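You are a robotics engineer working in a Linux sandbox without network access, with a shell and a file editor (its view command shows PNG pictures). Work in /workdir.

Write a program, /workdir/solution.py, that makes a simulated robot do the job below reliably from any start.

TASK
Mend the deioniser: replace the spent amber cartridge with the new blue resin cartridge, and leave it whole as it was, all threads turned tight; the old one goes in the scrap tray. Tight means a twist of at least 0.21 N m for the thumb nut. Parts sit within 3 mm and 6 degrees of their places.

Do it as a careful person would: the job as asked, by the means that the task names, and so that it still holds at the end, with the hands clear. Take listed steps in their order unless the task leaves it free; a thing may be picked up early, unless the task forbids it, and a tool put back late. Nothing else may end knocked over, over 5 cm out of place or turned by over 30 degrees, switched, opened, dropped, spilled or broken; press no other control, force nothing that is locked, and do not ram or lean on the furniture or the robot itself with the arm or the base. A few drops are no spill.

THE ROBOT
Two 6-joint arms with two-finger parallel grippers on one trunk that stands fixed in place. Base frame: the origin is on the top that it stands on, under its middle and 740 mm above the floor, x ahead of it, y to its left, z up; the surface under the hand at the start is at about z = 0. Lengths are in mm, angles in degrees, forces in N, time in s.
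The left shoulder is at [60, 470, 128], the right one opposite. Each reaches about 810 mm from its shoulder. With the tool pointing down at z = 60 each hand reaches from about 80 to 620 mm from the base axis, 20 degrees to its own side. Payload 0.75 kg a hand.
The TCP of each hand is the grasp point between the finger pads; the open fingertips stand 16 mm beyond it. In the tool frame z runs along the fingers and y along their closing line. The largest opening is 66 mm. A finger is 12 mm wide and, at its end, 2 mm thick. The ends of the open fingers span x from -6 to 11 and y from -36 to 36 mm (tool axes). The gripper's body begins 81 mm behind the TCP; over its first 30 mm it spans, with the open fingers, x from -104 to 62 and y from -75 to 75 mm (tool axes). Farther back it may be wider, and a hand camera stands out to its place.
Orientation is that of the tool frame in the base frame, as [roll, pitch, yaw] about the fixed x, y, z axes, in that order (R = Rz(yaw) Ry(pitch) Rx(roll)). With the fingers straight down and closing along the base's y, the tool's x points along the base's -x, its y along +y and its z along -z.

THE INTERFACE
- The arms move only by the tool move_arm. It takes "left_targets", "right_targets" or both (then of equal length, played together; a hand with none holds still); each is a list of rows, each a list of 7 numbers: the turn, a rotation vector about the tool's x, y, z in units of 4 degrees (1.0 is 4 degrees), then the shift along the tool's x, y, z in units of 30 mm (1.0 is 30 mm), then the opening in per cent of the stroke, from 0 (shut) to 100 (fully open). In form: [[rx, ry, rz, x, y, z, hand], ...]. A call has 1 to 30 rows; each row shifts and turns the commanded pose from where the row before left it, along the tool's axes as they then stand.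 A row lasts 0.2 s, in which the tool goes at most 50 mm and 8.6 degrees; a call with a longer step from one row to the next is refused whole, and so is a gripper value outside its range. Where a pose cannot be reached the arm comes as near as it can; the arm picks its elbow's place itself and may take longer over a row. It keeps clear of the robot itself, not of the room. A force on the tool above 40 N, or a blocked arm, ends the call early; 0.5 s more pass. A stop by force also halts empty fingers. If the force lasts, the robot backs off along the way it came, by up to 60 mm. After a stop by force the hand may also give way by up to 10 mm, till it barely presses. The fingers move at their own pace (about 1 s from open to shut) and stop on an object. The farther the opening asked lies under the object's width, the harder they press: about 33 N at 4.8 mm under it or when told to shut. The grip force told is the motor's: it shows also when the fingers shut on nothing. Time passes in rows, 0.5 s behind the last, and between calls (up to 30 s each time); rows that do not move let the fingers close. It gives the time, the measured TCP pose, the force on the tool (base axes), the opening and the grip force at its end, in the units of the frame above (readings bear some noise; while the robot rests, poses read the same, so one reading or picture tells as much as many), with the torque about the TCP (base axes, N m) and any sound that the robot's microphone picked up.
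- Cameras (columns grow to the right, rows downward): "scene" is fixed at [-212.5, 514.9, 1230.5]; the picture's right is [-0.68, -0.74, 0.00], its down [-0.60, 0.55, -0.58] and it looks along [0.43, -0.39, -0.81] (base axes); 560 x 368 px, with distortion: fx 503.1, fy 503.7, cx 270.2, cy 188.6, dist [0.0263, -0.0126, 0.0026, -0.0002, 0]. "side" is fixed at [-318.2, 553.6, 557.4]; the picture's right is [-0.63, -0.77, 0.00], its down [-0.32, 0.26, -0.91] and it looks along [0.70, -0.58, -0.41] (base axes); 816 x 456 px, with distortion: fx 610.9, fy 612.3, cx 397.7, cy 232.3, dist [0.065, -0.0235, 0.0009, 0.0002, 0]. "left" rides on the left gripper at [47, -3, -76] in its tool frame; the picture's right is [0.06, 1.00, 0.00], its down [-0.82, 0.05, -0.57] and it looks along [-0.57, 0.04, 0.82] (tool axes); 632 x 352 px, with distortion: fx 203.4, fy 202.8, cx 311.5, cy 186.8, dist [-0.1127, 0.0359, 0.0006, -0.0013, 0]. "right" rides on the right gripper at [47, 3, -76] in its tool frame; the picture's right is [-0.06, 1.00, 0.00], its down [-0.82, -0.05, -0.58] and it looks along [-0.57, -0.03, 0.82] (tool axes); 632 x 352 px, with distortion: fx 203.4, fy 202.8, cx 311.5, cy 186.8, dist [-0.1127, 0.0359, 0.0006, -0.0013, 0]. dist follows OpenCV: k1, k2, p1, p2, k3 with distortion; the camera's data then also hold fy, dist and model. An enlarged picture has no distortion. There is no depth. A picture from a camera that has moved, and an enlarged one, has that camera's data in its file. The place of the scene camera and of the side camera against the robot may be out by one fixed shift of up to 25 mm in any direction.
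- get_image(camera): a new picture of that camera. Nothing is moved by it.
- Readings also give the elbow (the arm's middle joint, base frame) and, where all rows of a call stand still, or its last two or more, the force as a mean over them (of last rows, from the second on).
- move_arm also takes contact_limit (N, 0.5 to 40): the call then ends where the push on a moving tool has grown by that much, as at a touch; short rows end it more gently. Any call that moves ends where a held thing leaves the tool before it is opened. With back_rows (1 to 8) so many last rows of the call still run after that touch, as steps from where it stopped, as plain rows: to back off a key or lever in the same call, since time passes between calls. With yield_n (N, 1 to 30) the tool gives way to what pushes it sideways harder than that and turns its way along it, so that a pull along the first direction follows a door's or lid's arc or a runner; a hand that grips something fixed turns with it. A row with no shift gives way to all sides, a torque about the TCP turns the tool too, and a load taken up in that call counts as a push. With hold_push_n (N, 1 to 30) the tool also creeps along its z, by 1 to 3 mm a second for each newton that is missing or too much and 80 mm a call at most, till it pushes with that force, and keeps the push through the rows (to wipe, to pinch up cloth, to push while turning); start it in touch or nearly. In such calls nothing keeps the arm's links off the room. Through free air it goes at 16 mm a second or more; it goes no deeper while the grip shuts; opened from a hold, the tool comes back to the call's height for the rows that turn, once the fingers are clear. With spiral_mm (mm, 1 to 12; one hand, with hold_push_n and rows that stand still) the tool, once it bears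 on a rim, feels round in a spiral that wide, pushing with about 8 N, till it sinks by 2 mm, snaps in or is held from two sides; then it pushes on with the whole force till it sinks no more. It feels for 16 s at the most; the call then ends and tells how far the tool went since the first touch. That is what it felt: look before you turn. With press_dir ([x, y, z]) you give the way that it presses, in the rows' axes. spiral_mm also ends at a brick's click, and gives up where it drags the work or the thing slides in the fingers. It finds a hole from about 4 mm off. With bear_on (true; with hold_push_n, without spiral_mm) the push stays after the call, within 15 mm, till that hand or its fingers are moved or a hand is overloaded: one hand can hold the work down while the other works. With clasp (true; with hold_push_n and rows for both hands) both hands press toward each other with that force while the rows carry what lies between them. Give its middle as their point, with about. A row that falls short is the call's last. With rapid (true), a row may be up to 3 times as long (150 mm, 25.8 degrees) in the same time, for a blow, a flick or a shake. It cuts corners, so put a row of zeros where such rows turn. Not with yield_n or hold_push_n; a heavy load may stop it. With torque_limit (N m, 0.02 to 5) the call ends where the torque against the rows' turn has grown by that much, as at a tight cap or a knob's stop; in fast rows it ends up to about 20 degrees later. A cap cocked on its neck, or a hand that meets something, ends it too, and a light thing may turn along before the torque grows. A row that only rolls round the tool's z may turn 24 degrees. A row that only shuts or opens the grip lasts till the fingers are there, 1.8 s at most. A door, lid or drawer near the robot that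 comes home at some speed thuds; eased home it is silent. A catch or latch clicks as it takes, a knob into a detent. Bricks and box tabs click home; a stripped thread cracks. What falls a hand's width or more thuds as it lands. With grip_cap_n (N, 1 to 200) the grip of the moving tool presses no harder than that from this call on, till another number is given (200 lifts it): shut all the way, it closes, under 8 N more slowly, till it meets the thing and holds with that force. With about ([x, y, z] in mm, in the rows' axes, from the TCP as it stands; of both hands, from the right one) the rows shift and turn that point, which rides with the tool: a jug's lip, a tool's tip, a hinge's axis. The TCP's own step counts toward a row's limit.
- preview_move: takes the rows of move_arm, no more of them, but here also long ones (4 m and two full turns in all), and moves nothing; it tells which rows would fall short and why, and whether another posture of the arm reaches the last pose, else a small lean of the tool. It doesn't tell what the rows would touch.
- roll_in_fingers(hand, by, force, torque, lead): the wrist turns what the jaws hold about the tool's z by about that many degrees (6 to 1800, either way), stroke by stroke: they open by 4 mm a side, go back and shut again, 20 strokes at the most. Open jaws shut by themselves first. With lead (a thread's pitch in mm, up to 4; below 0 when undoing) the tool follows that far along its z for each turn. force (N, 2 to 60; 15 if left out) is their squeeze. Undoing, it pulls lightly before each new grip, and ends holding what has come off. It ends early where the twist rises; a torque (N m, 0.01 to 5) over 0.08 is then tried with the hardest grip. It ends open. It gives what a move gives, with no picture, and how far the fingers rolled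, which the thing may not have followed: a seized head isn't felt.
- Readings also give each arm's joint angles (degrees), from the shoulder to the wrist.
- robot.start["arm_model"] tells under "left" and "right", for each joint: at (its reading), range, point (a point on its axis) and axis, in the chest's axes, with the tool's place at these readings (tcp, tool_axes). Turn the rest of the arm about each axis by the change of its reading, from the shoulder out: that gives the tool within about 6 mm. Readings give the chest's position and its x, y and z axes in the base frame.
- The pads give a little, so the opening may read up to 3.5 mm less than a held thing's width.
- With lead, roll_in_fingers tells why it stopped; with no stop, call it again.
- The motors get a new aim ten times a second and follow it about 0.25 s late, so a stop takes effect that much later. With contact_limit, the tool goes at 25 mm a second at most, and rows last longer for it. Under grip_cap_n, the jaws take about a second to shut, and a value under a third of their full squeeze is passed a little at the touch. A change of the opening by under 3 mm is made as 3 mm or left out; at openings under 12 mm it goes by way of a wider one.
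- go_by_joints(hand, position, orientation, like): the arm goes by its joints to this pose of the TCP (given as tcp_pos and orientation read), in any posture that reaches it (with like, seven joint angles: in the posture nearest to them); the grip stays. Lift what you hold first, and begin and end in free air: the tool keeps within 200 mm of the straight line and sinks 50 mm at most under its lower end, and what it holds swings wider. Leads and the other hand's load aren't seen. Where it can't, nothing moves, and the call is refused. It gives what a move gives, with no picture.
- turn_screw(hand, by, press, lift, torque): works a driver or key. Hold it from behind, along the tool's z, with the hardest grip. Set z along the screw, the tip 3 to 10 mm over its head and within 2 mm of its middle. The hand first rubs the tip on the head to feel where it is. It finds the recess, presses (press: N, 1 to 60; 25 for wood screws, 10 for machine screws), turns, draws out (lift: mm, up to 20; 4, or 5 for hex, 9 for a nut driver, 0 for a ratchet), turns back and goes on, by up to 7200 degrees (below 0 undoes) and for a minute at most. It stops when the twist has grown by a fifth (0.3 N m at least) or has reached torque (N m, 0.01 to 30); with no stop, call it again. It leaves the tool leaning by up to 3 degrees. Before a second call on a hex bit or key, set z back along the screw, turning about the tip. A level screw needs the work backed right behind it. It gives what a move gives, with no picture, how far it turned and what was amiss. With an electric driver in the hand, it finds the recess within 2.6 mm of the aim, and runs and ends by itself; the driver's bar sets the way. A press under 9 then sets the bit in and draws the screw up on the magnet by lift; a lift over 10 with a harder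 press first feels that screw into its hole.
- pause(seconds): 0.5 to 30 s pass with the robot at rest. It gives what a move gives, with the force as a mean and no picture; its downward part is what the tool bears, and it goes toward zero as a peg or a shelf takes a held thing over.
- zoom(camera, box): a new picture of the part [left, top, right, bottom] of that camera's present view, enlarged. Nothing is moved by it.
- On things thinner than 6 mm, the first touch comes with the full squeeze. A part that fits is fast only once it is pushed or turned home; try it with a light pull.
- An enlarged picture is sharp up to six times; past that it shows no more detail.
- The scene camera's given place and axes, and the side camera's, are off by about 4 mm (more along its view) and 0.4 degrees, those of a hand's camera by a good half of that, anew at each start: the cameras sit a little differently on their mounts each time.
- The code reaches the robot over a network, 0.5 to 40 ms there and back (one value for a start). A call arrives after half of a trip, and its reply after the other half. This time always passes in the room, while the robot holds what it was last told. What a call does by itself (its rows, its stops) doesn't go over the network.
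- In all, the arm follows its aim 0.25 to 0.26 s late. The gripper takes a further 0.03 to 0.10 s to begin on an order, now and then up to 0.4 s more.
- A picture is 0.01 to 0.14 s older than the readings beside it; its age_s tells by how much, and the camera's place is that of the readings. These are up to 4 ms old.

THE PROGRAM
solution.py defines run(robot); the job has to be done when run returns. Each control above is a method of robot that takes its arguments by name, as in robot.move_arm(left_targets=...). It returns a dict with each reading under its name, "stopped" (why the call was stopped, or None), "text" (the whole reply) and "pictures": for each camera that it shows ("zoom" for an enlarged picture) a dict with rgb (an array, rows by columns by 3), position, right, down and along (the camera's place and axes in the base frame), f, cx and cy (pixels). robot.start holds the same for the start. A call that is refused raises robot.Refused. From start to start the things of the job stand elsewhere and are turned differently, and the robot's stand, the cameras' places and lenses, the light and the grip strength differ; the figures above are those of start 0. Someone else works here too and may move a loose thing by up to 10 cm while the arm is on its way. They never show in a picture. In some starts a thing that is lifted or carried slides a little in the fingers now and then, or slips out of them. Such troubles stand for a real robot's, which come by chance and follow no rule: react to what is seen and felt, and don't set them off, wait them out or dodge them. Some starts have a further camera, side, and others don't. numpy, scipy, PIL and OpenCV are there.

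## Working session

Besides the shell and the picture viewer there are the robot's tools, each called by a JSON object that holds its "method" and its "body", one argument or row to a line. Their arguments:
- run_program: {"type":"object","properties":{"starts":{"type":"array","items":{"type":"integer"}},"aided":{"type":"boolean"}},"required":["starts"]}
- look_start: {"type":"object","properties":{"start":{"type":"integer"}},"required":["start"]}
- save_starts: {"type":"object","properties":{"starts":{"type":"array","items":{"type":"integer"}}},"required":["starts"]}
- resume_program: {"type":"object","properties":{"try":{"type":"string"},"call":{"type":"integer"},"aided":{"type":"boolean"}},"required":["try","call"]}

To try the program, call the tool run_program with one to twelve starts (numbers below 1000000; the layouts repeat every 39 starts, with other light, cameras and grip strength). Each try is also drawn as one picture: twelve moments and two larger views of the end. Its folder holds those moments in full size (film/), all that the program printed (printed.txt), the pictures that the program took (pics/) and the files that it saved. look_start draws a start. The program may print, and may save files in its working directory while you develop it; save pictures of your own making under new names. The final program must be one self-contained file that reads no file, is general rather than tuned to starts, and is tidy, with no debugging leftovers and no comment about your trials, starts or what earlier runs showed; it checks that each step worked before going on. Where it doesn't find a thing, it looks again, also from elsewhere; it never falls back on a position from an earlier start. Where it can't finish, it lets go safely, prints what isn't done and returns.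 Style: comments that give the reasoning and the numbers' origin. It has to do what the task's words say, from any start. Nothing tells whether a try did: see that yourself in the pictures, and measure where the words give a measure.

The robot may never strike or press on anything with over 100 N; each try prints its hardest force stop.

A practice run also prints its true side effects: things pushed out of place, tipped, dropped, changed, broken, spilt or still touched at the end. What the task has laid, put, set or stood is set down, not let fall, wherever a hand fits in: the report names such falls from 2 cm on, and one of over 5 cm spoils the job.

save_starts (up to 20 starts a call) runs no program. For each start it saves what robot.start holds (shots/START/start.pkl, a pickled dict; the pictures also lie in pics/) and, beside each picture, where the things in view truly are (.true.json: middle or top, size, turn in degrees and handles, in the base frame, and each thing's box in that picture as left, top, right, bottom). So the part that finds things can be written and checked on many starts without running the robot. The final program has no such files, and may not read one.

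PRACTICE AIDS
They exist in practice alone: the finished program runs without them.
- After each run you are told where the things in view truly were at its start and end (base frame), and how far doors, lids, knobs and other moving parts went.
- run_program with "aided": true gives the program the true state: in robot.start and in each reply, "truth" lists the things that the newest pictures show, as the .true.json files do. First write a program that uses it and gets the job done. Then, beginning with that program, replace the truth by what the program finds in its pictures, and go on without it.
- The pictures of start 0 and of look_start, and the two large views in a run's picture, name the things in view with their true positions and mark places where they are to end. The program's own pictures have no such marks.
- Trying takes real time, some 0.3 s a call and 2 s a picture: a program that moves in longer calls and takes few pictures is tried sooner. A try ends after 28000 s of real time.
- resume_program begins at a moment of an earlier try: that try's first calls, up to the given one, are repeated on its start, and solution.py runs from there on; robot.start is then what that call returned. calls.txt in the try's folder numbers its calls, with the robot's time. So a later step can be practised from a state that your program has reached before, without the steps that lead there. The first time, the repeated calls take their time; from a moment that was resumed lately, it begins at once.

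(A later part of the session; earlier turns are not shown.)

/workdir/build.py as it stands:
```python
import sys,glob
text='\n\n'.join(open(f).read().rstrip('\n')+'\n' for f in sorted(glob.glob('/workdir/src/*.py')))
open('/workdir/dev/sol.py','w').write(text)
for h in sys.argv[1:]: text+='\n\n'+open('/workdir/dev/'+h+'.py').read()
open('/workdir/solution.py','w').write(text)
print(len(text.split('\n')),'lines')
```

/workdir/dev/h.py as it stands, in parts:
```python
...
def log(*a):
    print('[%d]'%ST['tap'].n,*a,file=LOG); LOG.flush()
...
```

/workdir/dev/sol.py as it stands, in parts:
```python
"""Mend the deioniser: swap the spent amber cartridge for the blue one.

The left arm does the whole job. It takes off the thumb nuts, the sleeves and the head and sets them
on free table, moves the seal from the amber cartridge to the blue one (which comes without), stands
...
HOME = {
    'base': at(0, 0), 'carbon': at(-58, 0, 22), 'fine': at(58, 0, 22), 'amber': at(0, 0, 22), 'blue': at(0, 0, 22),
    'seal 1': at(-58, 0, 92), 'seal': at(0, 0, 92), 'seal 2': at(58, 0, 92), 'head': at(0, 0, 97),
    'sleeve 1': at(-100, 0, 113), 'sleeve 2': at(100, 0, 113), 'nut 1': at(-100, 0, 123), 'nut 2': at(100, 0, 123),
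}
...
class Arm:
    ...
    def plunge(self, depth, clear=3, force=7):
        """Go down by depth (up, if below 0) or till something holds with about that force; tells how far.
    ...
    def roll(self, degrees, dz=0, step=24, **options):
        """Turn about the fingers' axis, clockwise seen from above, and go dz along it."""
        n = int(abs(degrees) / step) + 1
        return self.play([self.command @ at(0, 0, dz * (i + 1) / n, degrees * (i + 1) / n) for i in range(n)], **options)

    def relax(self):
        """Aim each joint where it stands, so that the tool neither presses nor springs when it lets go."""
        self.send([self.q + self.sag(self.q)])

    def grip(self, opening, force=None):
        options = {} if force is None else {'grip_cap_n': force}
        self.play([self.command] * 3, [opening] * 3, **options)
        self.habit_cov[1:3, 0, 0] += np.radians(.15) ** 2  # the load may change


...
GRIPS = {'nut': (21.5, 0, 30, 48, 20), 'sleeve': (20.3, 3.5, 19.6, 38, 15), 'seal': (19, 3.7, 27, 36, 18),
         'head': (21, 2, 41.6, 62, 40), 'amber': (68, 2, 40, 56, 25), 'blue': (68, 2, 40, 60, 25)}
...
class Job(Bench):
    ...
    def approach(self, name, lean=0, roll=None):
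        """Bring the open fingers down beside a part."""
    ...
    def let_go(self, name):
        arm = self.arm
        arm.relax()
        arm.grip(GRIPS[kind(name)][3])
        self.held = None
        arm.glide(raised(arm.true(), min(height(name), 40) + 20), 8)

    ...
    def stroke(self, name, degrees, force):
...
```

```bash
cd /workdir && cat runs/031_start0/log.txt | cut -c1-200 | sed "s/deioniser /d/g; s/thumb nut/n/g" | grep -v "grip 0" | head -120
```

```text
[563]    roll 90 q7 46.0 M 0.10 F [-0.3  0.8  0.1] dev [-100.    -0.5  145.3] 
[565]    roll 90 q7 -43.4 M 0.08 F [ 2.1 -1.4 -0.2] dev [-99.9  -0.2 145.1] 
[567] TRUTH d[277. 215. 105.] y-104 t0| n [302. 313. 131.] y-125 t0| n [144. 196.   8.] y19 t0|
[571]  travel [142.6 197.4  61.6] roll -31 r 284 err [-4.9  1.5 -1.2 -0.3  0.7 -0.4]
[574]    ex nut 2 [ 0.2 -0.8  0.3  0.   0.   0. ] sc 0.98/214
[576]    settle True 1 [ 0.2 -0.6 -0.4] [ 0.3  0.1 -0.5]
[578]    plunge 17.7 of 17.4 n2 Fz 0.9 z 19.6
[583]    ex nut 2 [-0.1  0.3  1.3 -0.8  0.2  0. ] sc 0.85/107
[583]   hold nut 2 [-1.2 -0.1 19.9] [0.8 0.1]
[585]  travel [253.5 131.9 169.8] roll 136 r 389 err [ 1.   1.1 -1.6  0.4 -0.1  0.6]
[587]    ex nut 2 [ 0.1  0.5  0.7 -1.7  0.4  0. ] sc 0.90/164
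[587]   hold nut 2 [-1.4 -0.1 19.2] [-0.9  0.1]
[587]    sight [ 0.1 -0.3 -0.1 -0.   0.  -0. ] sc 0.95/425
[590]    settle True 2 [-0.2 -0.   0.1] [ 0.1  0.3 -0.7]
[594]    plunge 7.9 of 10.4 n4 Fz 7.9 z 150.1
[597]    roll 136 q7 1.9 M 0.12 F [-1.2  2.3  0.5] dev [ 99.7  -1.2 149.3] 
[599]    roll 136 q7 -133.5 M 0.08 F [ 4.5 -5.2 -4.2] dev [100.6   0.8 149.5] 
[603]    plunge 2.9 of -2.0 n1 Fz -2.3 z 152.0
[606]    roll 134 q7 0.7 M 0.08 F [ 0.  -1.6 -0.7] dev [101.4   0.8 151.7] 
[608]    roll 134 q7 -133.2 M 0.11 F [-1.   1.1 -0.7] dev [100.8  -1.9 151.1] 
[613]    plunge 1.6 of 1.1 n2 Fz 1.6 z 149.6
[616]    roll 134 q7 0.6 M 0.09 F [-0.9  0.3 -2.9] dev [100.5  -0.2 148. ] 
[618]    roll 134 q7 -133.2 M 0.09 F [ 0.2  0.1 -3.7] dev [100.7  -0.9 147.5] 
[622]    plunge 2.3 of -1.5 n1 Fz -1.0 z 149.9
[625]    roll 134 q7 0.7 M 0.11 F [ 0.1 -2.1 -1. ] dev [101.    0.1 150.4] 
[627]    roll 134 q7 -133.9 M 0.08 F [ 1.6 -2.5  1.4] dev [100.8  -1.5 150. ] 
[631]    plunge 1.8 of 1.5 n1 Fz 0.3 z 148.0
[634]    roll 134 q7 0.7 M 0.11 F [ 1.1 -2.2 -0.1] dev [100.7  -0.3 147.4] 
[636]    roll 134 q7 -133.6 M 0.07 F [ 2.4 -4.6  1.9] dev [100.5  -0.7 146.9] 
[642]    roll 134 q7 1.2 M 0.13 F [ 0.9 -1.8  0.5] dev [100.3   0.1 146.9] 
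[644]    roll 134 q7 -132.8 M 0.12 F [ 2.3 -3.4  0.7] dev [100.2  -0.9 146.4] 
[650]    roll 134 q7 0.5 M 0.08 F [ 0.8 -2.7  1.8] dev [100.4  -0.3 145.8] 
[652]    roll 134 q7 -133.7 M 0.09 F [ 2.2 -3.5 -0.1] dev [100.5  -0.7 145.6] 
[658]    roll 100 q7 35.7 M 0.07 F [ 1.1 -0.7 -0.2] dev [100.1  -0.2 145.3] 
[660]    roll 100 q7 -63.7 M 0.08 F [ 2.1 -2.   1.4] dev [100.6  -0.5 145.2] 
[663] model z 123.24401801214228
[664] TRUTH d[277. 215. 105.] y-104 t0| n [302. 313. 131.] y-125 t0| n [252. 119. 131.] y-90 t0|
[667]    roll 7 q7 128.4 M 0.13 F [ 0.5 -2.2  0.1] dev [ 99.5  -0.6 144.9] 
[668]    cmd-read -0.6 M 0.12 [('db', -105.0, 67.0), ('dh', -104.0, 105.0), ('n', -125.0, 131.0), ('n', -97.0, 131.0)]
[669]    roll 7 q7 121.6 M 0.11 F [ 1.4 -1.4  0.6] dev [ 99.5  -0.6 144.9] 
[670]    cmd-read -0.8 M 0.1 [('db', -105.0, 67.0), ('dh', -104.0, 105.0), ('n', -125.0, 131.0), ('n', -104.0, 131.0)]
[671]    roll 7 q7 114.4 M 0.09 F [ 1.  -2.7 -0.5] dev [ 99.5  -0.5 144.9] 
[672]    cmd-read -0.7 M 0.06 [('db', -105.0, 67.0), ('dh', -104.0, 105.0), ('n', -125.0, 131.0), ('n', -111.0, 131.0)]
[673]    roll 7 q7 107.4 M 0.11 F [ 0.7 -1.9 -0.9] dev [ 99.5  -0.4 144.8] 
[674]    cmd-read -0.7 M 0.09 [('db', -105.0, 67.0), ('dh', -104.0, 105.0), ('n', -125.0, 131.0), ('n', -117.0, 131.0)]
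[675]    roll 7 q7 100.5 M 0.17 F [ 1.  -1.9  1.6] dev [ 99.5  -0.4 144.8] 
[676]    cmd-read -0.8 M 0.12 [('db', -105.0, 67.0), ('dh', -104.0, 105.0), ('n', -125.0, 131.0), ('n', -124.0, 131.0)]
[677]    roll 7 q7 93.2 M 0.13 F [ 0.3 -1.   0.2] dev [ 99.5  -0.3 144.8] 
[678]    cmd-read -0.6 M 0.1 [('db', -105.0, 67.0), ('dh', -104.0, 105.0), ('n', -125.0, 131.0), ('n', -131.0, 131.0)]
[679]    roll 7 q7 86.4 M 0.13 F [ 0.  -1.9 -0.3] dev [ 99.5  -0.3 144.8] 
[680]    cmd-read -0.7 M 0.12 [('db', -105.0, 67.0), ('dh', -104.0, 105.0), ('n', -125.0, 131.0), ('n', -138.0, 131.0)]
[681]    roll 7 q7 79.6 M 0.20 F [-0.5 -1.3  0.1] dev [ 99.5  -0.2 144.8] 
[682]    cmd-read -0.9 M 0.16 [('db', -105.0, 67.0), ('dh', -104.0, 105.0), ('n', -125.0, 131.0), ('n', -145.0, 131.0)]
[683]    roll 7 q7 72.7 M 0.27 F [-0.1 -1.7  0.7] dev [ 99.6  -0.1 144.8] 
[684]    cmd-read -1.1 M 0.18 [('db', -105.0, 67.0), ('dh', -104.0, 105.0), ('n', -125.0, 131.0), ('n', -152.0, 131.0)]
[685]    roll 7 q7 65.8 M 0.31 F [ 0.  -1.5 -0.6] dev [ 99.6  -0.1 144.8] 
[686]    cmd-read -1.2 M 0.26 [('db', -105.0, 67.0), ('dh', -104.0, 105.0), ('n', -125.0, 131.0), ('n', -159.0, 131.0)]
[687]    roll 7 q7 58.9 M 0.41 F [-0.6 -1.7  0.3] dev [ 99.7  -0.1 144.8] 
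[688]    cmd-read -1.3 M 0.28 [('db', -105.0, 67.0), ('dh', -104.0, 105.0), ('n', -125.0, 131.0), ('n', -166.0, 131.0)]
[689]    roll 7 q7 51.7 M 0.34 F [ 0.  -1.9 -0.2] dev [ 99.7  -0.  144.8] 
[690]    cmd-read -1.1 M 0.26 [('db', -105.0, 67.0), ('dh', -104.0, 105.0), ('n', -125.0, 131.0), ('n', -166.0, 131.0)]
[691]    roll 7 q7 44.8 M 0.32 F [-0.4 -1.5  0.4] dev [ 99.7  -0.2 144.8] 
[692]    cmd-read -1.1 M 0.28 [('db', -105.0, 67.0), ('dh', -104.0, 105.0), ('n', -125.0, 131.0), ('n', -167.0, 131.0)]
[693]    roll 7 q7 38.0 M 0.46 F [-0.6 -2.4 -0.3] dev [ 99.8  -0.2 144.8] 
[694]    cmd-read -1.4 M 0.33 [('db', -105.0, 67.0), ('dh', -104.0, 105.0), ('n', -125.0, 131.0), ('n', -170.0, 131.0)]
[695]    roll 7 q7 31.1 M 0.56 F [-1.4 -1.8  0. ] dev [ 99.8  -0.5 144.8] 
[696]    cmd-read -1.4 M 0.39 [('db', -105.0, 67.0), ('dh', -104.0, 105.0), ('n', -125.0, 131.0), ('n', -175.0, 131.0)]
[697]    roll 7 q7 24.1 M 0.54 F [-1.3 -0.4 -0.1] dev [ 99.7  -0.7 144.8] 
[698]    cmd-read -1.5 M 0.4 [('db', -105.0, 67.0), ('dh', -104.0, 105.0), ('n', -125.0, 131.0), ('n', -179.0, 131.0)]
[699]    roll 7 q7 17.1 M 0.52 F [-1.4  0.4  3.9] dev [ 99.3  -2.3 144.4] 
[700]    cmd-read -1.3 M 0.42 [('db', -105.0, 67.0), ('dh', -104.0, 105.0), ('n', -125.0, 131.0), ('n', -179.0, 131.0)]
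[701]    roll 7 q7 9.6 M 0.37 F [-1.2  1.   5.2] dev [ 97.8  -3.1 144.4] 
[702]    cmd-read -0.8 M 0.28 [('db', -105.0, 67.0), ('dh', -104.0, 105.0), ('n', -125.0, 131.0), ('n', -179.0, 131.0)]
[703]    roll 7 q7 2.9 M 0.51 F [-3.5  3.8  3.6] dev [ 96.5  -4.  144.7] 
[704]    cmd-read -1.1 M 0.37 [('db', -105.0, 67.0), ('dh', -104.0, 105.0), ('n', -125.0, 131.0), ('n', -180.0, 131.0)]
[705]    roll 7 q7 -4.4 M 0.33 F [-4.2  4.6  5.9] dev [ 94.9  -4.7 144.4] 
[706]    cmd-read -0.8 M 0.26 [('db', -105.0, 67.0), ('dh', -104.0, 105.0), ('n', -125.0, 131.0), ('n', -180.0, 131.0)]
[707]    roll 7 q7 -11.4 M 0.24 F [-4.5 11.2  5.4] dev [ 93.2  -3.8 144.6] 
[708]    cmd-read -0.9 M 0.19 [('db', -105.0, 67.0), ('dh', -104.0, 105.0), ('n', -125.0, 132.0), ('n', 180.0, 131.0)]
[709]    roll 7 q7 -18.0 M 0.40 F [-4.1 10.2  5.8] dev [ 91.4  -2.6 144.7] 
[710]    cmd-read -1.5 M 0.3 [('db', -105.0, 68.0), ('dh', -104.0, 106.0), ('n', -125.0, 132.0), ('n', 180.0, 131.0)]
[711]    roll 7 q7 -25.8 M 0.00 F [-3.5 13.3  4.3] dev [ 89.5  -1.1 144.9] 
[712]    cmd-read -0.9 M -0.03 [('db', -105.0, 68.0), ('dh', -104.0, 106.0), ('n', -125.0, 132.0), ('n', 180.0, 131.0)]
[713]    roll 7 q7 -32.7 M 0.09 F [-4.4 13.3  6.1] dev [ 87.7  -0.  144.8] 
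[714]    cmd-read -1.3 M 0.06 [('db', -105.0, 68.0), ('dh', -104.0, 106.0), ('n', -125.0, 132.0), ('n', 180.0, 131.0)]
[715]    roll 7 q7 -39.9 M 0.05 F [-1.4  9.3 -3. ] dev [ 85.3   1.  144.2] 
[716]    cmd-read -1.4 M 0.04 [('db', -103.0, 67.0), ('dh', -103.0, 105.0), ('n', -123.0, 131.0), ('n', -179.0, 131.0)]
[717] !! stopped in row 1 (left hand): the held thing left the tool; the commanded pose is now the measured one ['stopped in row 1 (left hand): the held thing left the tool; the commanded pose is now 
[717]    roll 7 q7 -41.1 M -0.01 F [ 0.8  0.1 -0.8] dev [ 84.4   3.2 144.5] stopped in row 1 (left hand): the held thing left the tool; the commanded pose is now the measured one
[718]    cmd-read -0.3 M -0.07 [('db', -103.0, 67.0), ('dh', -103.0, 105.0), ('n', -123.0, 131.0), ('n', -179.0, 131.0)]
[719]    roll 7 q7 -47.3 M 0.05 F [-0.8 -1.1  0. ] dev [ 84.3   3.1 144.6] 
[720]    cmd-read -1.2 M 0.08 [('db', -103.0, 67.0), ('dh', -103.0, 105.0), ('n', -123.0, 131.0), ('n', -179.0, 131.0)]
[721]    roll 7 q7 -54.0 M 0.06 F [1.1 0.1 0.6] dev [ 84.1   3.7 144.7] 
[722]    cmd-read -1.4 M 0.09 [('db', -103.0, 67.0), ('dh', -103.0, 105.0), ('n', -123.0, 131.0), ('n', -179.0, 131.0)]
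[723]    roll 7 q7 -61.4 M 0.09 F [-0.7  1.9 -0.8] dev [ 84.2   3.4 144.7] 
[724]    cmd-read -1.1 M 0.07 [('db', -103.0, 67.0), ('dh', -103.0, 105.0), ('n', -123.0, 131.0), ('n', -179.0, 131.0)]
[725]    roll 7 q7 -68.2 M 0.11 F [ 1.5 -0.8  0.9] dev [ 83.8   4.2 144.5] 
[726]    cmd-read -1.4 M 0.07 [('db', -103.0, 67.0), ('dh', -103.0, 105.0), ('n', -123.0, 131.0), ('n', -179.0, 131.0)]
[727]    roll 7 q7 -75.3 M 0.05 F [ 0.8  1.4 -1. ] dev [ 83.2   4.5 144.6] 
[728]    cmd-read -1.4 M 0.08 [('db', -103.0, 67.0), ('dh', -103.0, 105.0), ('n', -123.0, 131.0), ('n', -179.0, 131.0)]
[729]    roll 7 q7 -82.3 M 0.09 F [ 2.5 -1.1  2.9] dev [ 83.1   4.9 144.7] 
[730]    cmd-read -1.4 M 0.08 [('db', -103.0, 67.0), ('dh', -103.0, 105.0), ('n', -123.0, 131.0), ('n', -179.0, 131.0)]
[731]    roll 7 q7 -89.3 M 0.10 F [1.1 0.7 0.2] dev [ 82.9   5.1 144.7] 
[732]    cmd-read -1.4 M 0.07 [('db', -103.0, 67.0), ('dh', -103.0, 105.0), ('n', -123.0, 131.0), ('n', -179.0, 131.0)]
[733]    roll 7 q7 -96.1 M 0.06 F [ 0.2  1.6 -0.3] dev [ 82.6   4.4 144.8] 
[734]    cmd-read -1.6 M 0.07 [('db', -103.0, 67.0), ('dh', -103.0, 105.0), ('n', -123.0, 131.0), ('n', -179.0, 131.0)]
[735]    roll 7 q7 -103.2 M 0.10 F [ 1.8 -1.3 -0.1] dev [ 82.7   4.8 144.9] 
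[736]    cmd-read -1.5 M 0.07 [('db', -103.0, 67.0), ('dh', -103.0, 105.0), ('n', -123.0, 131.0), ('n', -179.0, 131.0)]
[737]    roll 7 q7 -110.3 M 0.08 F [-0.6 -0.2 -0.9] dev [ 82.6   3.7 144.9] 
[738]    cmd-read -1.4 M 0.05 [('db', -103.0, 67.0), ('dh', -103.0, 105.0), ('n', -123.0, 131.0), ('n', -179.0, 131.0)]
```

```bash
cd /workdir && cat > dev/x2.py <<'EOF'
def tv():
    r=ST['tap'].pause(seconds=.5)
    return r['left_wrist_torque'][2],[ (t['yaw']) for t in r.get('truth',[]) if t['name'] in ('thumb nut','deioniser base')]
def fine(job,n,step,stop):
    arm=job.arm; arm.grip(0,200); arm.relax()
    for k in range(n):
        arm.roll(step); M=arm.torque
        log('      ',*tv())
        if abs(M)>stop: break
    job.let_go('nut')
def extra(job):
    arm=job.arm
    GRIPS['nut']=(14,)+GRIPS['nut'][1:]
    arm.plunge(7.5)
    fine(job,30,6,.39)
    job.mounted['nut 1']=HOME['nut 1'].copy()
    job.approach('nut 1',roll=100); fine(job,30,5,.39)
    job.approach('nut 2',roll=100); fine(job,30,3,.45)
    job.approach('nut 1',roll=100); fine(job,30,3,.45)
    job.approach('nut 2',roll=0); fine(job,10,-3,1)
    job.approach('nut 1',roll=0); fine(job,10,-3,1)
EOF
echo '{"resume":"031_start0/step21.pkl"}' > dev/cfg.json && python build.py h x2
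```

```text
1382 lines
```

{"method": "resume_program", "body": {
  "try": "031_start0",
  "call": 664,
  "aided": true
}}

```text
start 0: the program ran to its end; ended at 1053 s after 230 calls; force stops 0; side effects: none; picture: runs/032_start0/film.png
truly, at the start (base frame, mm): deioniser base middle [277.0, 216.0, 67.0], turned -105.0 degrees; carbon cartridge middle [292.0, 272.0, 64.0], turned -105.0 degrees; blue resin cartridge middle [445.0, 102.0, 42.0], turned -34.0 degrees; fine filter cartridge middle [262.0, 160.0, 64.0], turned -105.0 degrees; deioniser head middle [277.0, 216.0, 105.0], turned -105.0 degrees; pressure sleeve middle [302.0, 313.0, 118.0], turned -105.0 degrees; pressure sleeve middle [252.0, 119.0, 118.0], turned -105.0 degrees; thumb nut middle [302.0, 313.0, 131.0], turned -105.0 degrees; thumb nut middle [252.0, 119.0, 131.0], turned -105.0 degrees; spent amber cartridge middle [277.0, 216.0, 64.0], turned -105.0 degrees; spent tray top [336.0, -62.0, 4.0], turned -101.0 degrees; sealing ring middle [265.0, -430.0, 16.0], turned -90.0 degrees; sonde body middle [390.0, -430.0, 38.0], turned -90.0 degrees; seal rest middle [265.0, -430.0, 7.0], turned -90.0 degrees; battery middle [298.0, -305.0, 30.0], turned -90.0 degrees; battery middle [252.0, -305.0, 30.0], turned -90.0 degrees
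truly, at the end (base frame, mm): deioniser base middle [276.0, 216.0, 67.0], turned -105.0 degrees; carbon cartridge middle [291.0, 272.0, 64.0], turned -105.0 degrees; blue resin cartridge middle [277.0, 216.0, 64.0], turned -34.0 degrees; fine filter cartridge middle [262.0, 160.0, 64.0], turned -105.0 degrees; deioniser head middle [277.0, 216.0, 105.0], turned -105.0 degrees; pressure sleeve middle [302.0, 312.0, 118.0], turned 120.0 degrees; pressure sleeve middle [251.0, 120.0, 118.0], turned -136.0 degrees; thumb nut middle [302.0, 313.0, 131.0], turned 119.0 degrees; thumb nut middle [251.0, 119.0, 131.0], turned -166.0 degrees; spent amber cartridge middle [302.0, -47.0, 46.0], turned -114.0 degrees; spent tray top [336.0, -62.0, 4.0], turned -101.0 degrees; sealing ring middle [265.0, -430.0, 16.0], turned -90.0 degrees; sonde body middle [390.0, -430.0, 38.0], turned -90.0 degrees; seal rest middle [265.0, -430.0, 7.0], turned -90.0 degrees; battery middle [298.0, -305.0, 30.0], turned -90.0 degrees; battery middle [252.0, -305.0, 30.0], turned -90.0 degrees
real 270 s cpu 4
```

```bash
cd /workdir && cat runs/032_start0/log.txt | cut -c1-200 | awk '/roll -?[0-9]+ q7/{printf "%s", $0; next} {print}' | sed 's/  */ /g' | grep -v "ex nut\|sight\|settle\|travel"
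```

```text
[668] plunge 10.7 of 7.5 n4 Fz -1.5 z 134.2
[669] grip 0 200 w 26.8 33.2 dev [ 98.4 -0.5 134.2]
[671] roll 6 q7 129.2 M 0.10 F [ 1.5 -1.6 0.3] dev [ 98.4 -0.4 134.2] [672] 0.06 [-105.0, -125.0, -94.0]
[673] roll 6 q7 123.0 M 0.10 F [ 1.5 -2.7 -0.2] dev [ 98.4 -0.1 134.1] [674] 0.15 [-105.0, -125.0, -100.0]
[675] roll 6 q7 116.9 M 0.09 F [ 1.9 -3. -0.1] dev [ 98.4 0. 134.1] [676] 0.09 [-105.0, -125.0, -107.0]
[677] roll 6 q7 111.0 M 0.12 F [ 2. -2.9 0.8] dev [ 98.5 0.1 134.1] [678] 0.09 [-105.0, -125.0, -112.0]
[679] roll 6 q7 104.8 M 0.12 F [ 2.8 -4.5 -1.8] dev [ 98.5 0.3 134. ] [680] 0.13 [-105.0, -125.0, -119.0]
[681] roll 6 q7 99.4 M 0.11 F [ 2.6 -5.5 -2.1] dev [ 98.6 0.4 134. ] [682] 0.16 [-105.0, -125.0, -124.0]
[683] roll 6 q7 93.3 M 0.14 F [ 1.8 -3.3 -4.3] dev [ 98.7 0.5 134. ] [684] 0.13 [-105.0, -125.0, -130.0]
[685] roll 6 q7 87.5 M 0.17 F [ 1.5 -4. -4.3] dev [ 98.8 0.6 133.9] [686] 0.16 [-105.0, -125.0, -136.0]
[687] roll 6 q7 81.5 M 0.17 F [ 1. -1.6 -5. ] dev [ 99.2 0.9 134.1] [688] 0.14 [-105.0, -125.0, -142.0]
[689] roll 6 q7 75.6 M 0.22 F [ 1.6 -2.5 -4.2] dev [ 99.3 0.9 134.1] [690] 0.12 [-105.0, -125.0, -148.0]
[691] roll 6 q7 69.7 M 0.27 F [ 0. -3.5 -3.8] dev [ 99.5 1. 134. ] [692] 0.21 [-105.0, -125.0, -154.0]
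[693] roll 6 q7 63.7 M 0.31 F [ 0.4 -2.4 -4.9] dev [ 99.7 1. 134. ] [694] 0.23 [-105.0, -125.0, -159.0]
[695] roll 6 q7 57.7 M 0.39 F [ 0.2 -3.1 -4.3] dev [ 99.8 1. 133.9] [696] 0.25 [-105.0, -125.0, -165.0]
[697] roll 6 q7 51.6 M 0.32 F [ 0. -3. -3.4] dev [100. 1.1 133.7] [698] 0.24 [-105.0, -125.0, -166.0]
[699] roll 6 q7 45.5 M 0.26 F [ 0.2 -4.5 -2. ] dev [100.2 0.8 133.7] [700] 0.17 [-105.0, -125.0, -166.0]
[701] roll 6 q7 39.8 M 0.46 F [ 2.9 -7.4 1.8] dev [100.4 0.7 133.5] [702] 0.32 [-105.0, -125.0, -169.0]
[713] plunge 24.0 of 24.3 n1 Fz -0.4 z 137.3
[715] grip 0 200 w 27.2 32.7 dev [-101.1 -0.3 136.9]
[717] roll 5 q7 87.8 M 0.19 F [ 0.2 -0.1 -0.1] dev [-101. -0.3 136.8] [718] 0.15 [-105.0, -128.0, -169.0]
[719] roll 5 q7 82.9 M 0.16 F [1.1 0. 0.1] dev [-101. -0.1 136.8] [720] 0.14 [-105.0, -133.0, -169.0]
[721] roll 5 q7 77.9 M 0.18 F [ 0.7 -0.6 -0.2] dev [-100.9 0. 136.8] [722] 0.13 [-105.0, -138.0, -169.0]
[723] roll 5 q7 73.1 M 0.20 F [ 1.3 -1.2 -0.7] dev [-100.9 0.1 136.8] [724] 0.14 [-105.0, -143.0, -169.0]
[725] roll 5 q7 67.9 M 0.15 F [ 0.7 -0.8 0.1] dev [-100.9 0.2 136.8] [726] 0.11 [-105.0, -148.0, -169.0]
[727] roll 5 q7 63.0 M 0.14 F [ 1.5 -1.2 -0.2] dev [-100.8 0.4 136.7] [728] 0.13 [-105.0, -153.0, -169.0]
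[729] roll 5 q7 58.1 M 0.17 F [-0.5 -0.3 -0.2] dev [-100.8 0.4 136.7] [730] 0.18 [-105.0, -157.0, -169.0]
[731] roll 5 q7 53.0 M 0.22 F [ 2.4 -1.1 -0.4] dev [-100.7 0.5 136.7] [732] 0.12 [-105.0, -162.0, -169.0]
[733] roll 5 q7 48.2 M 0.19 F [ 2.4 -2.8 0.4] dev [-100.6 0.7 136.6] [734] 0.15 [-105.0, -167.0, -169.0]
[735] roll 5 q7 43.3 M 0.20 F [ 2.9 -1.6 0.1] dev [-100.5 0.7 136.6] [736] 0.16 [-105.0, -172.0, -169.0]
[737] roll 5 q7 38.0 M 0.18 F [ 2.3 -3.1 0.2] dev [-100.3 0.8 136.5] [738] 0.15 [-105.0, -177.0, -169.0]
[739] roll 5 q7 33.1 M 0.17 F [ 1.2 -3.2 0. ] dev [-100.2 0.7 136.5] [740] 0.18 [-105.0, 180.0, -169.0]
[741] roll 5 q7 28.0 M 0.23 F [ 1.5 -2.3 -0.9] dev [-100. 0.7 136.4] [742] 0.14 [-105.0, 175.0, -169.0]
[743] roll 5 q7 22.8 M 0.22 F [ 3.6 -3.6 -0.9] dev [-100. 0.7 136.4] [744] 0.14 [-105.0, 170.0, -169.0]
[745] roll 5 q7 18.1 M 0.23 F [ 1. -2.3 -1.2] dev [-99.8 0.7 136.4] [746] 0.17 [-105.0, 165.0, -169.0]
[747] roll 5 q7 12.9 M 0.21 F [ 2.6 -3. 0.1] dev [-99.8 0.7 136.3] [748] 0.16 [-105.0, 160.0, -169.0]
[749] roll 5 q7 7.9 M 0.22 F [ 1.6 -2.2 0.3] dev [-99.8 0.7 136.2] [750] 0.14 [-105.0, 156.0, -169.0]
[751] roll 5 q7 2.8 M 0.27 F [ 1.5 -2.3 -0.2] dev [-99.7 0.6 136.2] [752] 0.16 [-105.0, 151.0, -169.0]
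[753] roll 5 q7 -1.8 M 0.28 F [ 1.7 -2.7 0.3] dev [-99.6 0.7 136.2] [754] 0.19 [-105.0, 146.0, -169.0]
[755] roll 5 q7 -7.0 M 0.21 F [ 1.7 -2.5 0.3] dev [-99.5 0.6 136.1] [756] 0.18 [-105.0, 141.0, -169.0]
[757] roll 5 q7 -12.2 M 0.28 F [ 0.5 -2.6 -0.1] dev [-99.4 0.6 136.1] [758] 0.17 [-105.0, 136.0, -169.0]
[759] roll 5 q7 -17.0 M 0.27 F [ 1. -1.8 -0.4] dev [-99.3 0.5 136.1] [760] 0.18 [-105.0, 131.0, -169.0]
[761] roll 5 q7 -21.8 M 0.36 F [ 1.1 -1.6 -0.1] dev [-99.2 0.5 136. ] [762] 0.21 [-105.0, 127.0, -169.0]
[763] roll 5 q7 -26.8 M 0.33 F [-1. 0.1 0.3] dev [-99.2 0.4 136. ] [764] 0.23 [-105.0, 122.0, -169.0]
[765] roll 5 q7 -31.7 M 0.34 F [ 0.8 -2.6 0.9] dev [-99.1 0.4 136. ] [766] 0.21 [-105.0, 117.0, -169.0]
[767] roll 5 q7 -36.7 M 0.34 F [ 0.8 -3. 0.5] dev [-99. 0.3 136. ] [768] 0.24 [-105.0, 112.0, -169.0]
[769] roll 5 q7 -41.6 M 0.36 F [ 0.4 -2.3 1. ] dev [-98.9 0.3 135.9] [770] 0.23 [-105.0, 107.0, -169.0]
[771] roll 5 q7 -46.9 M 0.41 F [-0.4 -1.8 -0.6] dev [-98.8 0.3 136. ] [772] 0.26 [-105.0, 102.0, -169.0]
[783] plunge 22.3 of 22.3 n2 Fz 0.4 z 137.3
[785] grip 0 200 w 28.4 32.5 dev [ 99.5 -0.7 137.3]
[787] roll 3 q7 103.5 M 0.26 F [-0.1 -2.3 -0.3] dev [100. -1. 137.3] [788] 0.2 [-105.0, 102.0, -169.0]
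[789] roll 3 q7 100.7 M 0.42 F [ 0.1 0.7 -0.1] dev [ 99.6 -0.7 137.3] [790] 0.33 [-105.0, 102.0, -169.0]
[791] roll 3 q7 97.9 M 0.55 F [-0.6 -1.5 -0.8] dev [ 99.8 -0.7 137.3] [792] 0.47 [-105.0, 102.0, -169.0]
[805] plunge 26.3 of 24.6 n3 Fz 0.0 z 135.3
[807] grip 0 200 w 27.2 33.4 dev [-99.8 -0.4 135.2]
[809] roll 3 q7 89.1 M 0.39 F [-0.4 0.3 -0.8] dev [-99.8 -0.4 135.2] [810] 0.22 [-105.0, 100.0, -169.0]
[811] roll 3 q7 86.6 M 0.42 F [-0.5 -0.6 0.7] dev [-99.8 -0.4 135.2] [812] 0.27 [-105.0, 97.0, -169.0]
[813] roll 3 q7 83.9 M 0.45 F [0.4 0.6 0. ] dev [-99.9 -0.4 135.2] [814] 0.3 [-105.0, 95.0, -169.0]
[815] roll 3 q7 80.9 M 0.44 F [-1.1 0. -0.7] dev [-99.9 -0.4 135.2] [816] 0.28 [-105.0, 92.0, -169.0]
[817] roll 3 q7 77.8 M 0.50 F [-2.3 0.6 -0.4] dev [-99.9 -0.3 135.1] [818] 0.31 [-105.0, 89.0, -169.0]
[833] plunge 23.7 of 24.1 n2 Fz 0.8 z 137.7
[835] grip 0 200 w 28.8 33.6 dev [100.6 -0.7 137.4]
[837] roll -3 q7 2.5 M -0.25 F [ 0.7 1.1 -0.5] dev [100.8 -0.5 137.4] [838] -0.2 [-105.0, 89.0, -169.0]
[839] roll -3 q7 5.9 M -0.16 F [-0.6 1.9 0. ] dev [100.5 -0.8 137.4] [840] -0.16 [-105.0, 89.0, -169.0]
[841] roll -3 q7 8.8 M -0.27 F [0.7 0.1 0.4] dev [100.6 -0.7 137.4] [842] -0.2 [-105.0, 89.0, -169.0]
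[843] roll -3 q7 11.3 M -0.39 F [ 1.6 -0.4 0. ] dev [100.7 -0.5 137.4] [844] -0.3 [-105.0, 89.0, -169.0]
[845] roll -3 q7 13.7 M -0.51 F [ 0.3 1.2 -0.2] dev [100.3 -0.8 137.5] [846] -0.46 [-105.0, 89.0, -168.0]
[847] roll -3 q7 17.0 M -0.75 F [2.1 0.1 2.4] dev [100.5 -0.5 137.4] [848] -0.5 [-105.0, 89.0, -168.0]
[849] roll -3 q7 19.8 M -0.58 F [0.7 3.3 0.3] dev [100.2 -1.1 137.4] [850] -0.46 [-105.0, 89.0, -167.0]
[851] roll -3 q7 22.8 M -0.61 F [-0.3 2.9 2.3] dev [100.1 -1.8 137.3] [852] -0.45 [-105.0, 89.0, -167.0]
[853] roll -3 q7 26.0 M -0.56 F [-0.5 3.5 1.9] dev [ 99.9 -2.4 137.2] [854] -0.46 [-105.0, 89.0, -166.0]
[855] roll -3 q7 29.8 M -0.25 F [-2.7 5.5 1.4] dev [ 99.9 -3.3 137.5] [856] -0.16 [-105.0, 89.0, -166.0]
[868] plunge 24.5 of 24.0 n2 Fz 0.3 z 136.6
[870] grip 0 200 w 26.8 33.0 dev [-99.7 0.4 136.5]
[872] roll -3 q7 3.7 M -0.33 F [2.4 0.9 0.1] dev [-99.8 0.3 136.5] [873] -0.21 [-105.0, 92.0, -166.0]
[874] roll -3 q7 6.7 M -0.35 F [0.8 0.9 0.4] dev [-99.8 0.3 136.5] [875] -0.17 [-105.0, 95.0, -166.0]
[876] roll -3 q7 9.9 M -0.29 F [-0.5 -0.1 0. ] dev [-99.8 0.2 136.5] [877] -0.15 [-105.0, 98.0, -166.0]
[878] roll -3 q7 12.9 M -0.31 F [-0.1 0.8 0.3] dev [-99.8 0.2 136.5] [879] -0.19 [-105.0, 101.0, -166.0]
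[880] roll -3 q7 15.7 M -0.30 F [0.3 0.5 0.2] dev [-99.8 0.2 136.5] [881] -0.22 [-105.0, 104.0, -166.0]
[882] roll -3 q7 18.5 M -0.33 F [ 2. -1.8 0.8] dev [-99.9 0.2 136.5] [883] -0.2 [-105.0, 106.0, -166.0]
[884] roll -3 q7 21.6 M -0.33 F [-0.3 1.5 -0.1] dev [-99.9 0.2 136.5] [885] -0.18 [-105.0, 109.0, -166.0]
[886] roll -3 q7 24.7 M -0.28 F [ 2.8 -0.8 0.4] dev [-99.9 0.1 136.5] [887] -0.15 [-105.0, 113.0, -166.0]
[888] roll -3 q7 27.7 M -0.32 F [ 1.3 -1.5 0.4] dev [-99.9 0.1 136.5] [889] -0.17 [-105.0, 116.0, -166.0]
[890] roll -3 q7 30.6 M -0.28 F [-0.2 0.7 0.6] dev [-99.9 0.1 136.5] [891] -0.15 [-105.0, 119.0, -166.0]
```

```bash
cd /workdir && cat > dev/x2.py <<'EOF'
def tv():
    r=ST['tap'].pause(seconds=.5)
    return r['left_wrist_torque'][2],[ (t['yaw']) for t in r.get('truth',[]) if t['name'] in ('thumb nut','deioniser base')], r['text'][-0:0]
def fine(job,n,step,stop,lim=None):
    arm=job.arm; arm.grip(0,200); arm.relax()
    if lim:
        for _ in range(3):
            st=arm.roll(90,step=3.1,torque_limit=lim); log('      ',*tv())
            if st: break
    for k in range(n):
        if np.degrees(arm.q[5])<-150: break
        arm.roll(step); M=arm.torque
        log('      ',*tv())
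        if abs(M)>stop: break
    job.let_go('nut')
def extra(job):
    arm=job.arm
    job.let_go('nut')
    job.mounted['nut 1']=HOME['nut 1'].copy()
    job.approach('nut 1',roll=-135); job.stroke('nut 1',-270,20); job.let_go('nut')
    job.approach('nut 2',roll=135); fine(job,30,4,.39,.15)
    job.approach('nut 1',roll=135); fine(job,30,15,.45)
    job.approach('nut 1',roll=135); fine(job,30,10,.5)
EOF
echo '{"resume":"031_start0/step21.pkl"}' > dev/cfg.json && python build.py h x2
```

```text
1384 lines
```

{"method": "resume_program", "body": {
  "try": "031_start0",
  "call": 664,
  "aided": true
}}

```text
start 0: the program ran to its end; ended at 987 s after 133 calls; force stops 0; side effects: none; picture: runs/033_start0/film.png
truly, at the start (base frame, mm): deioniser base middle [277.0, 216.0, 67.0], turned -105.0 degrees; carbon cartridge middle [292.0, 272.0, 64.0], turned -105.0 degrees; blue resin cartridge middle [445.0, 102.0, 42.0], turned -34.0 degrees; fine filter cartridge middle [262.0, 160.0, 64.0], turned -105.0 degrees; deioniser head middle [277.0, 216.0, 105.0], turned -105.0 degrees; pressure sleeve middle [302.0, 313.0, 118.0], turned -105.0 degrees; pressure sleeve middle [252.0, 119.0, 118.0], turned -105.0 degrees; thumb nut middle [302.0, 313.0, 131.0], turned -105.0 degrees; thumb nut middle [252.0, 119.0, 131.0], turned -105.0 degrees; spent amber cartridge middle [277.0, 216.0, 64.0], turned -105.0 degrees; spent tray top [336.0, -62.0, 4.0], turned -101.0 degrees; sealing ring middle [265.0, -430.0, 16.0], turned -90.0 degrees; sonde body middle [390.0, -430.0, 38.0], turned -90.0 degrees; seal rest middle [265.0, -430.0, 7.0], turned -90.0 degrees; battery middle [298.0, -305.0, 30.0], turned -90.0 degrees; battery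 middle [252.0, -305.0, 30.0], turned -90.0 degrees
truly, at the end (base frame, mm): deioniser base middle [277.0, 216.0, 67.0], turned -105.0 degrees; carbon cartridge middle [292.0, 272.0, 64.0], turned -104.0 degrees; blue resin cartridge middle [277.0, 216.0, 64.0], turned -34.0 degrees; fine filter cartridge middle [262.0, 160.0, 64.0], turned -105.0 degrees; deioniser head middle [278.0, 215.0, 105.0], turned -105.0 degrees; pressure sleeve middle [303.0, 312.0, 118.0], turned 120.0 degrees; pressure sleeve middle [252.0, 120.0, 118.0], turned -136.0 degrees; thumb nut middle [302.0, 313.0, 131.0], turned 149.0 degrees; thumb nut middle [252.0, 119.0, 131.0], turned 152.0 degrees; spent amber cartridge middle [302.0, -47.0, 46.0], turned -114.0 degrees; spent tray top [336.0, -62.0, 4.0], turned -101.0 degrees; sealing ring middle [265.0, -430.0, 16.0], turned -90.0 degrees; sonde body middle [390.0, -430.0, 38.0], turned -90.0 degrees; seal rest middle [265.0, -430.0, 7.0], turned -90.0 degrees; battery middle [298.0, -305.0, 30.0], turned -90.0 degrees; battery middle [252.0, -305.0, 30.0], turned -90.0 degrees
real 176 s cpu 4
```

```bash
cd /workdir && cat runs/033_start0/log.txt | cut -c1-260 | awk '/roll -?[0-9]+ q7/{printf "%s", $0; next} {print}' | sed 's/  */ /g' | grep -v "ex nut\|sight\|settle\|travel"
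```

```text
[676] plunge 17.1 of 15.2 n2 Fz -0.2 z 142.7
[678] grip 0 20 w 28.4 18.2 dev [-100.6 1.7 142.6]
[694] plunge 19.3 of 18.5 n2 Fz -0.5 z 143.9
[696] grip 0 200 w 29.0 33.1 dev [ 99.8 -0.4 143.8]
[698] roll 90 q7 45.8 M 0.15 F [-0.9 0.2 -0.5] dev [100.1 0.3 143.5] [699] 0.14 [-105.0, 135.0, -180.0] 
[700] !! stopped in row 9 (left hand): the torque grew by the amount asked; the commanded pose is now the measured one []
[700] roll 90 q7 22.8 M -0.09 F [-0.3 0.6 0. ] dev [100.4 0.3 143.5] stopped in row 9 (left hand): the torque grew by the amount asked; the commanded pose is now the measured one[701] -0.06 [-105.0, 135.0, 158.0] 
[702] roll 4 q7 20.2 M 0.33 F [ 1.6 -1.7 1.5] dev [100.6 0.5 143.6] [703] 0.26 [-105.0, 135.0, 157.0] 
[704] roll 4 q7 16.0 M 0.33 F [-0.7 2. 0.2] dev [100.4 -0.1 143.6] [705] 0.19 [-105.0, 135.0, 157.0] 
[706] roll 4 q7 12.2 M 0.23 F [ 1.8 -3. 2. ] dev [100.6 0.4 143.6] [707] 0.13 [-105.0, 135.0, 156.0] 
[708] roll 4 q7 8.4 M 0.30 F [ 0.4 -1.1 1.7] dev [100.6 0.2 143.6] [709] 0.23 [-105.0, 135.0, 156.0] 
[710] roll 4 q7 4.4 M 0.39 F [ 0.7 -2.6 2.4] dev [100.6 0.1 143.6] [711] 0.3 [-105.0, 135.0, 155.0] 
[712] roll 4 q7 0.6 M 0.48 F [-1.2 -0.4 -0.2] dev [100.7 0.1 143.6] [713] 0.35 [-105.0, 135.0, 152.0] 
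[725] plunge 15.6 of 16.1 n2 Fz 1.2 z 146.0
[727] grip 0 200 w 28.2 32.8 dev [-99.6 -0.5 146. ]
[729] roll 15 q7 123.2 M 0.10 F [ 1.3 -0.8 -0.5] dev [-99.5 -0.7 145.9] [730] 0.06 [-105.0, 121.0, 152.0] 
[731] roll 15 q7 108.1 M 0.09 F [1.4 0.2 0. ] dev [-99.5 -0.7 145.9] [732] 0.11 [-105.0, 105.0, 152.0] 
[733] roll 15 q7 93.4 M 0.15 F [-0.6 0. -0.1] dev [-99.6 -0.6 145.8] [734] 0.14 [-105.0, 91.0, 152.0] 
[735] roll 15 q7 78.3 M 0.17 F [-1. 1.5 0.2] dev [-99.6 -0.6 145.8] [736] 0.15 [-105.0, 76.0, 152.0] 
[737] roll 15 q7 63.2 M 0.17 F [-0.4 3.1 -1. ] dev [-99.7 -0.6 145.7] [738] 0.18 [-105.0, 61.0, 152.0] 
[739] roll 15 q7 48.2 M 0.15 F [-0.6 2. 0.4] dev [-99.7 -0.5 145.7] [740] 0.13 [-105.0, 46.0, 152.0] 
[741] roll 15 q7 33.5 M 0.21 F [-1.9 3.2 0.3] dev [-99.7 -0.5 145.6] [742] 0.07 [-105.0, 31.0, 152.0] 
[743] roll 15 q7 18.6 M 0.19 F [-1.2 1.6 -0.3] dev [-100. -0.1 145.8] [744] 0.15 [-105.0, 16.0, 152.0] 
[745] roll 15 q7 3.4 M 0.21 F [1.3 1.1 1. ] dev [-99.9 -0.1 145.7] [746] 0.17 [-105.0, 1.0, 152.0] 
[747] roll 15 q7 -11.7 M 0.23 F [1.4 0.1 0.4] dev [-99.9 -0. 145.7] [748] 0.15 [-105.0, -14.0, 152.0] 
[749] roll 15 q7 -26.7 M 0.19 F [2.2 0.6 4. ] dev [-99.9 0. 145.6] [750] 0.19 [-105.0, -29.0, 152.0] 
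[751] roll 15 q7 -41.6 M 0.26 F [0.8 1.9 1.4] dev [-99.8 0.1 145.6] [752] 0.14 [-105.0, -44.0, 152.0] 
[753] roll 15 q7 -56.3 M 0.28 F [0.2 0.4 1.1] dev [-99.7 0.1 145.5] [754] 0.24 [-105.0, -59.0, 152.0] 
[755] roll 15 q7 -71.5 M 0.30 F [1.7 0.7 0. ] dev [-99.6 0.1 145.5] [756] 0.22 [-105.0, -74.0, 152.0] 
[757] roll 15 q7 -86.3 M 0.28 F [ 0.4 0.6 -0.2] dev [-99.3 0. 145.2] [758] 0.22 [-105.0, -89.0, 152.0] 
[759] roll 15 q7 -101.3 M 0.31 F [1. 0.9 0.1] dev [-99.2 -0.1 145.1] [760] 0.19 [-105.0, -103.0, 152.0] 
[761] roll 15 q7 -116.1 M 0.30 F [0.2 0. 0. ] dev [-99.1 -0.1 145.1] [762] 0.26 [-105.0, -118.0, 152.0] 
[763] roll 15 q7 -131.0 M 0.34 F [0.9 0.6 0.8] dev [-99.1 -0.1 145. ] [764] 0.27 [-105.0, -134.0, 152.0] 
[765] roll 15 q7 -145.9 M 0.35 F [ 1.3 0.3 -0.2] dev [-99.1 -0.2 145. ] [766] 0.25 [-105.0, -148.0, 152.0] 
[767] roll 15 q7 -160.9 M 0.38 F [-0.3 0.8 0.5] dev [-99.4 -0.4 145.2] [768] 0.29 [-105.0, -163.0, 152.0] 
[781] plunge 17.7 of 16.6 n2 Fz -0.4 z 144.4
[783] grip 0 200 w 28.2 32.8 dev [-100.4 -1. 144.5]
[785] roll 10 q7 128.2 M 0.41 F [-0.6 0. 0.2] dev [-100.5 -0.8 144.5] [786] 0.3 [-105.0, -172.0, 152.0] 
[787] roll 10 q7 118.2 M 0.45 F [-0.1 -0.6 0.7] dev [-100.5 -0.7 144.4] [788] 0.29 [-105.0, 179.0, 152.0] 
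[789] roll 10 q7 108.6 M 0.44 F [ 0.9 -1.2 0.3] dev [-100.6 -0.6 144.4] [790] 0.3 [-105.0, 169.0, 152.0] 
[791] roll 10 q7 98.4 M 0.49 F [ 1.2 -0.8 0.6] dev [-100.7 -0.4 144.3] [792] 0.35 [-105.0, 159.0, 152.0] 
[793] roll 10 q7 87.9 M 0.51 F [ 0.4 -0.9 1. ] dev [-100.6 -0.2 144.3] [794] 0.29 [-105.0, 149.0, 152.0] 
```

```bash
cd /workdir && head -48 runs/028_start0/log.txt; ls runs/028_start0/*.jpg | head -20; grep -h "grip 0" runs/02[1-3]*/log.txt | awk '{print $4,$7}' | sort | uniq -c | sort -k2n | tail -30
```

```text
[251] == STEP 6 put_on seal
[252]  travel [275.3 214.9 144.4] roll -39 r 333 err [-3.4 -3.  -1.8 -0.2  0.8  0. ]
[255]    sight [-0.1 -0.1  0.3 -0.  -0.   0. ] sc 0.83/846
[255]    ex seal [-0.   0.2  0.  -0.  -0.   0. ] sc 0.74/124
[258]    settle True 2 [-0.5 -0.3  0.8] [-0.3 -0.3 -0.1]
[260]    plunge 6.9 of 7.5 n2 Fz 2.1 z 111.7
[262]    grip 0 18 w 27.0 15.7 dev [  3.5   1.9 111.8]
[265]    ex seal [ 0.1  0.2  1.7 -1.2  0.  -0. ] sc 0.66/116
[265]   hold seal [ 4.2  0.1 18. ] [ 0.9 -0. ]
[266]  travel [443.8  82.6 117.8] roll -44 r 545 err [ 0.4  1.8 -5.   0.4  0.1 -0.2]
[268]    ex seal [-0.1  0.4  0.1  0.1 -0.   0. ] sc 0.72/174
[268]   hold seal [ 4.6  0.  17.9] [ 0.9 -0. ]
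[268]    ex blue [-0.5  5.7 -0.1 -0.   0.  -0. ] sc 0.71/90
[272]    settle True 3 [-0.3  0.1  0.3] [-0.1 -0.2  1.7]
[278]    plunge 9.2 of 11.6 n6 Fz 8.1 z 97.1
[282]    plunge 1.0 of 13.5 n3 Fz 8.6 z 96.3
[287]    ex blue [ 1.2  1.2  0.2 -0.2 -0.   0. ] sc 0.57/289
[287] == STEP 7 scrap
[288]  travel [275.3 216.5 139.6] roll -39 r 332 err [-0.8 -3.   5.8 -0.4 -0.3 -0.4]
[291]    sight [ 0.3 -0.1  0.2  0.   0.  -0.1] sc 0.81/748
[291]    ex amber [ 0.2  0.   0.1  0.  -0.   0. ] sc 0.92/346
[294]    settle True 2 [-0.2 -0.6 -0.1] [ 0.1 -0.   0.1]
[296]    plunge 25.3 of 24.4 n2 Fz 1.2 z 89.4
[298]    grip 0 25 w 38.8 22.5 dev [-0.1 -0.5 89.6]
[301]    ex amber [ 0.2  0.2  0.2 -0.4  0.1  0. ] sc 0.84/256
[301]   hold amber [ 4.7  0.1 67.1] [-4.  -0.2]
[302]  travel [299.4 -42.1 111.3] roll -36 r 565 err [-1.6 -1.3 -2.9 -0.4  0.2 -0.3]
[304]    ex tray [ 1.6  1.1  0.6  0.  -0.1  1.2] sc 0.56/174
[305]  travel [300.6 -41.8 111.9] roll -35 r 565 err [-1.   1.6  0.3  0.4  0.4  0.2]
[306]    ex amber [-0.2  0.1  0.   0.1  0.1  0. ] sc 0.83/263
[306]   hold amber [ 4.8 -0.1 67.1] [-4.1 -0.1]
[313]    plunge 9.7 of 15.5 n6 Fz 8.1 z 71.6
[316] == STEP 8 put_on blue
[317]  travel [444.6 103.8 117.5] roll -46 r 530 err [-0.4 -0.7 -1.7  0.1  0.4 -0.4]
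[320]    ex blue [ 0.   0.3  0.  -0.2 -0.1  0. ] sc 0.58/310
[323]    settle True 2 [-0.4  0.2  0.9] [-0.2  0.  -0.1]
[324]    plunge 25.6 of 23.4 n1 Fz -1.3 z 65.9
[326]    grip 0 25 w 38.6 22.6 dev [ 69.5 192.7  67. ]
[329]    ex blue [ 0.3  0.7  0.4 -0.3  0.1  0. ] sc 0.59/230
[329]   hold blue [ 2.4  0.2 66.5] [ 0.6 -0.1]
[330]  travel [275.3 215.5 114.5] roll -39 r 333 err [ 0.9 -1.7  4.2 -0.2 -0.2 -0.2]
[332]    ex blue [ 0.   0.5  0.6 -0.1 -0.1  0. ] sc 0.82/408
[332]   hold blue [ 2.8  0.3 65.9] [ 0.7 -0.2]
[332]    sight [-0.2 -0.4 -0.2  0.  -0.1 -0. ] sc 0.74/330
[347]    settle False 14 [-0.6 -0.7  0.3] [-0.6  0.3 -1.5]
[347]    settle True 0 [-0.6 -0.7  0.3] [-0.6  0.3 -1.5]
[351]    plunge 10.9 of 11.6 n4 Fz 0.5 z 91.5
[354]    plunge 2.3 of 7.7 n3 Fz 11.3 z 89.2
runs/028_start0/f0255_exseal.jpg
runs/028_start0/f0255_sight.jpg
runs/028_start0/f0265_exseal.jpg
runs/028_start0/f0268_exblue.jpg
runs/028_start0/f0268_exseal.jpg
runs/028_start0/f0287_exblue.jpg
runs/028_start0/f0291_examber.jpg
runs/028_start0/f0291_sight.jpg
runs/028_start0/f0301_examber.jpg
runs/028_start0/f0304_extray.jpg
runs/028_start0/f0306_examber.jpg
runs/028_start0/f0320_exblue.jpg
runs/028_start0/f0329_exblue.jpg
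runs/028_start0/f0332_exblue.jpg
runs/028_start0/f0332_sight.jpg
runs/028_start0/f0359_exblue.jpg
runs/028_start0/f0359_sight.jpg
runs/028_start0/f0363_exhead.jpg
runs/028_start0/f0374_exhead.jpg
runs/028_start0/f0377_exhead.jpg
      1 15 12.9
      1 15 16.4
      1 18 15.6
      1 20 17.6
      1 20 18.1
      1 20 18.4
      1 20 18.6
      1 20 18.7
      1 20 19.3
      1 20 19.5
      2 20 19.4
      2 20 19.6
      3 20 19.2
      1 40 33.5
```

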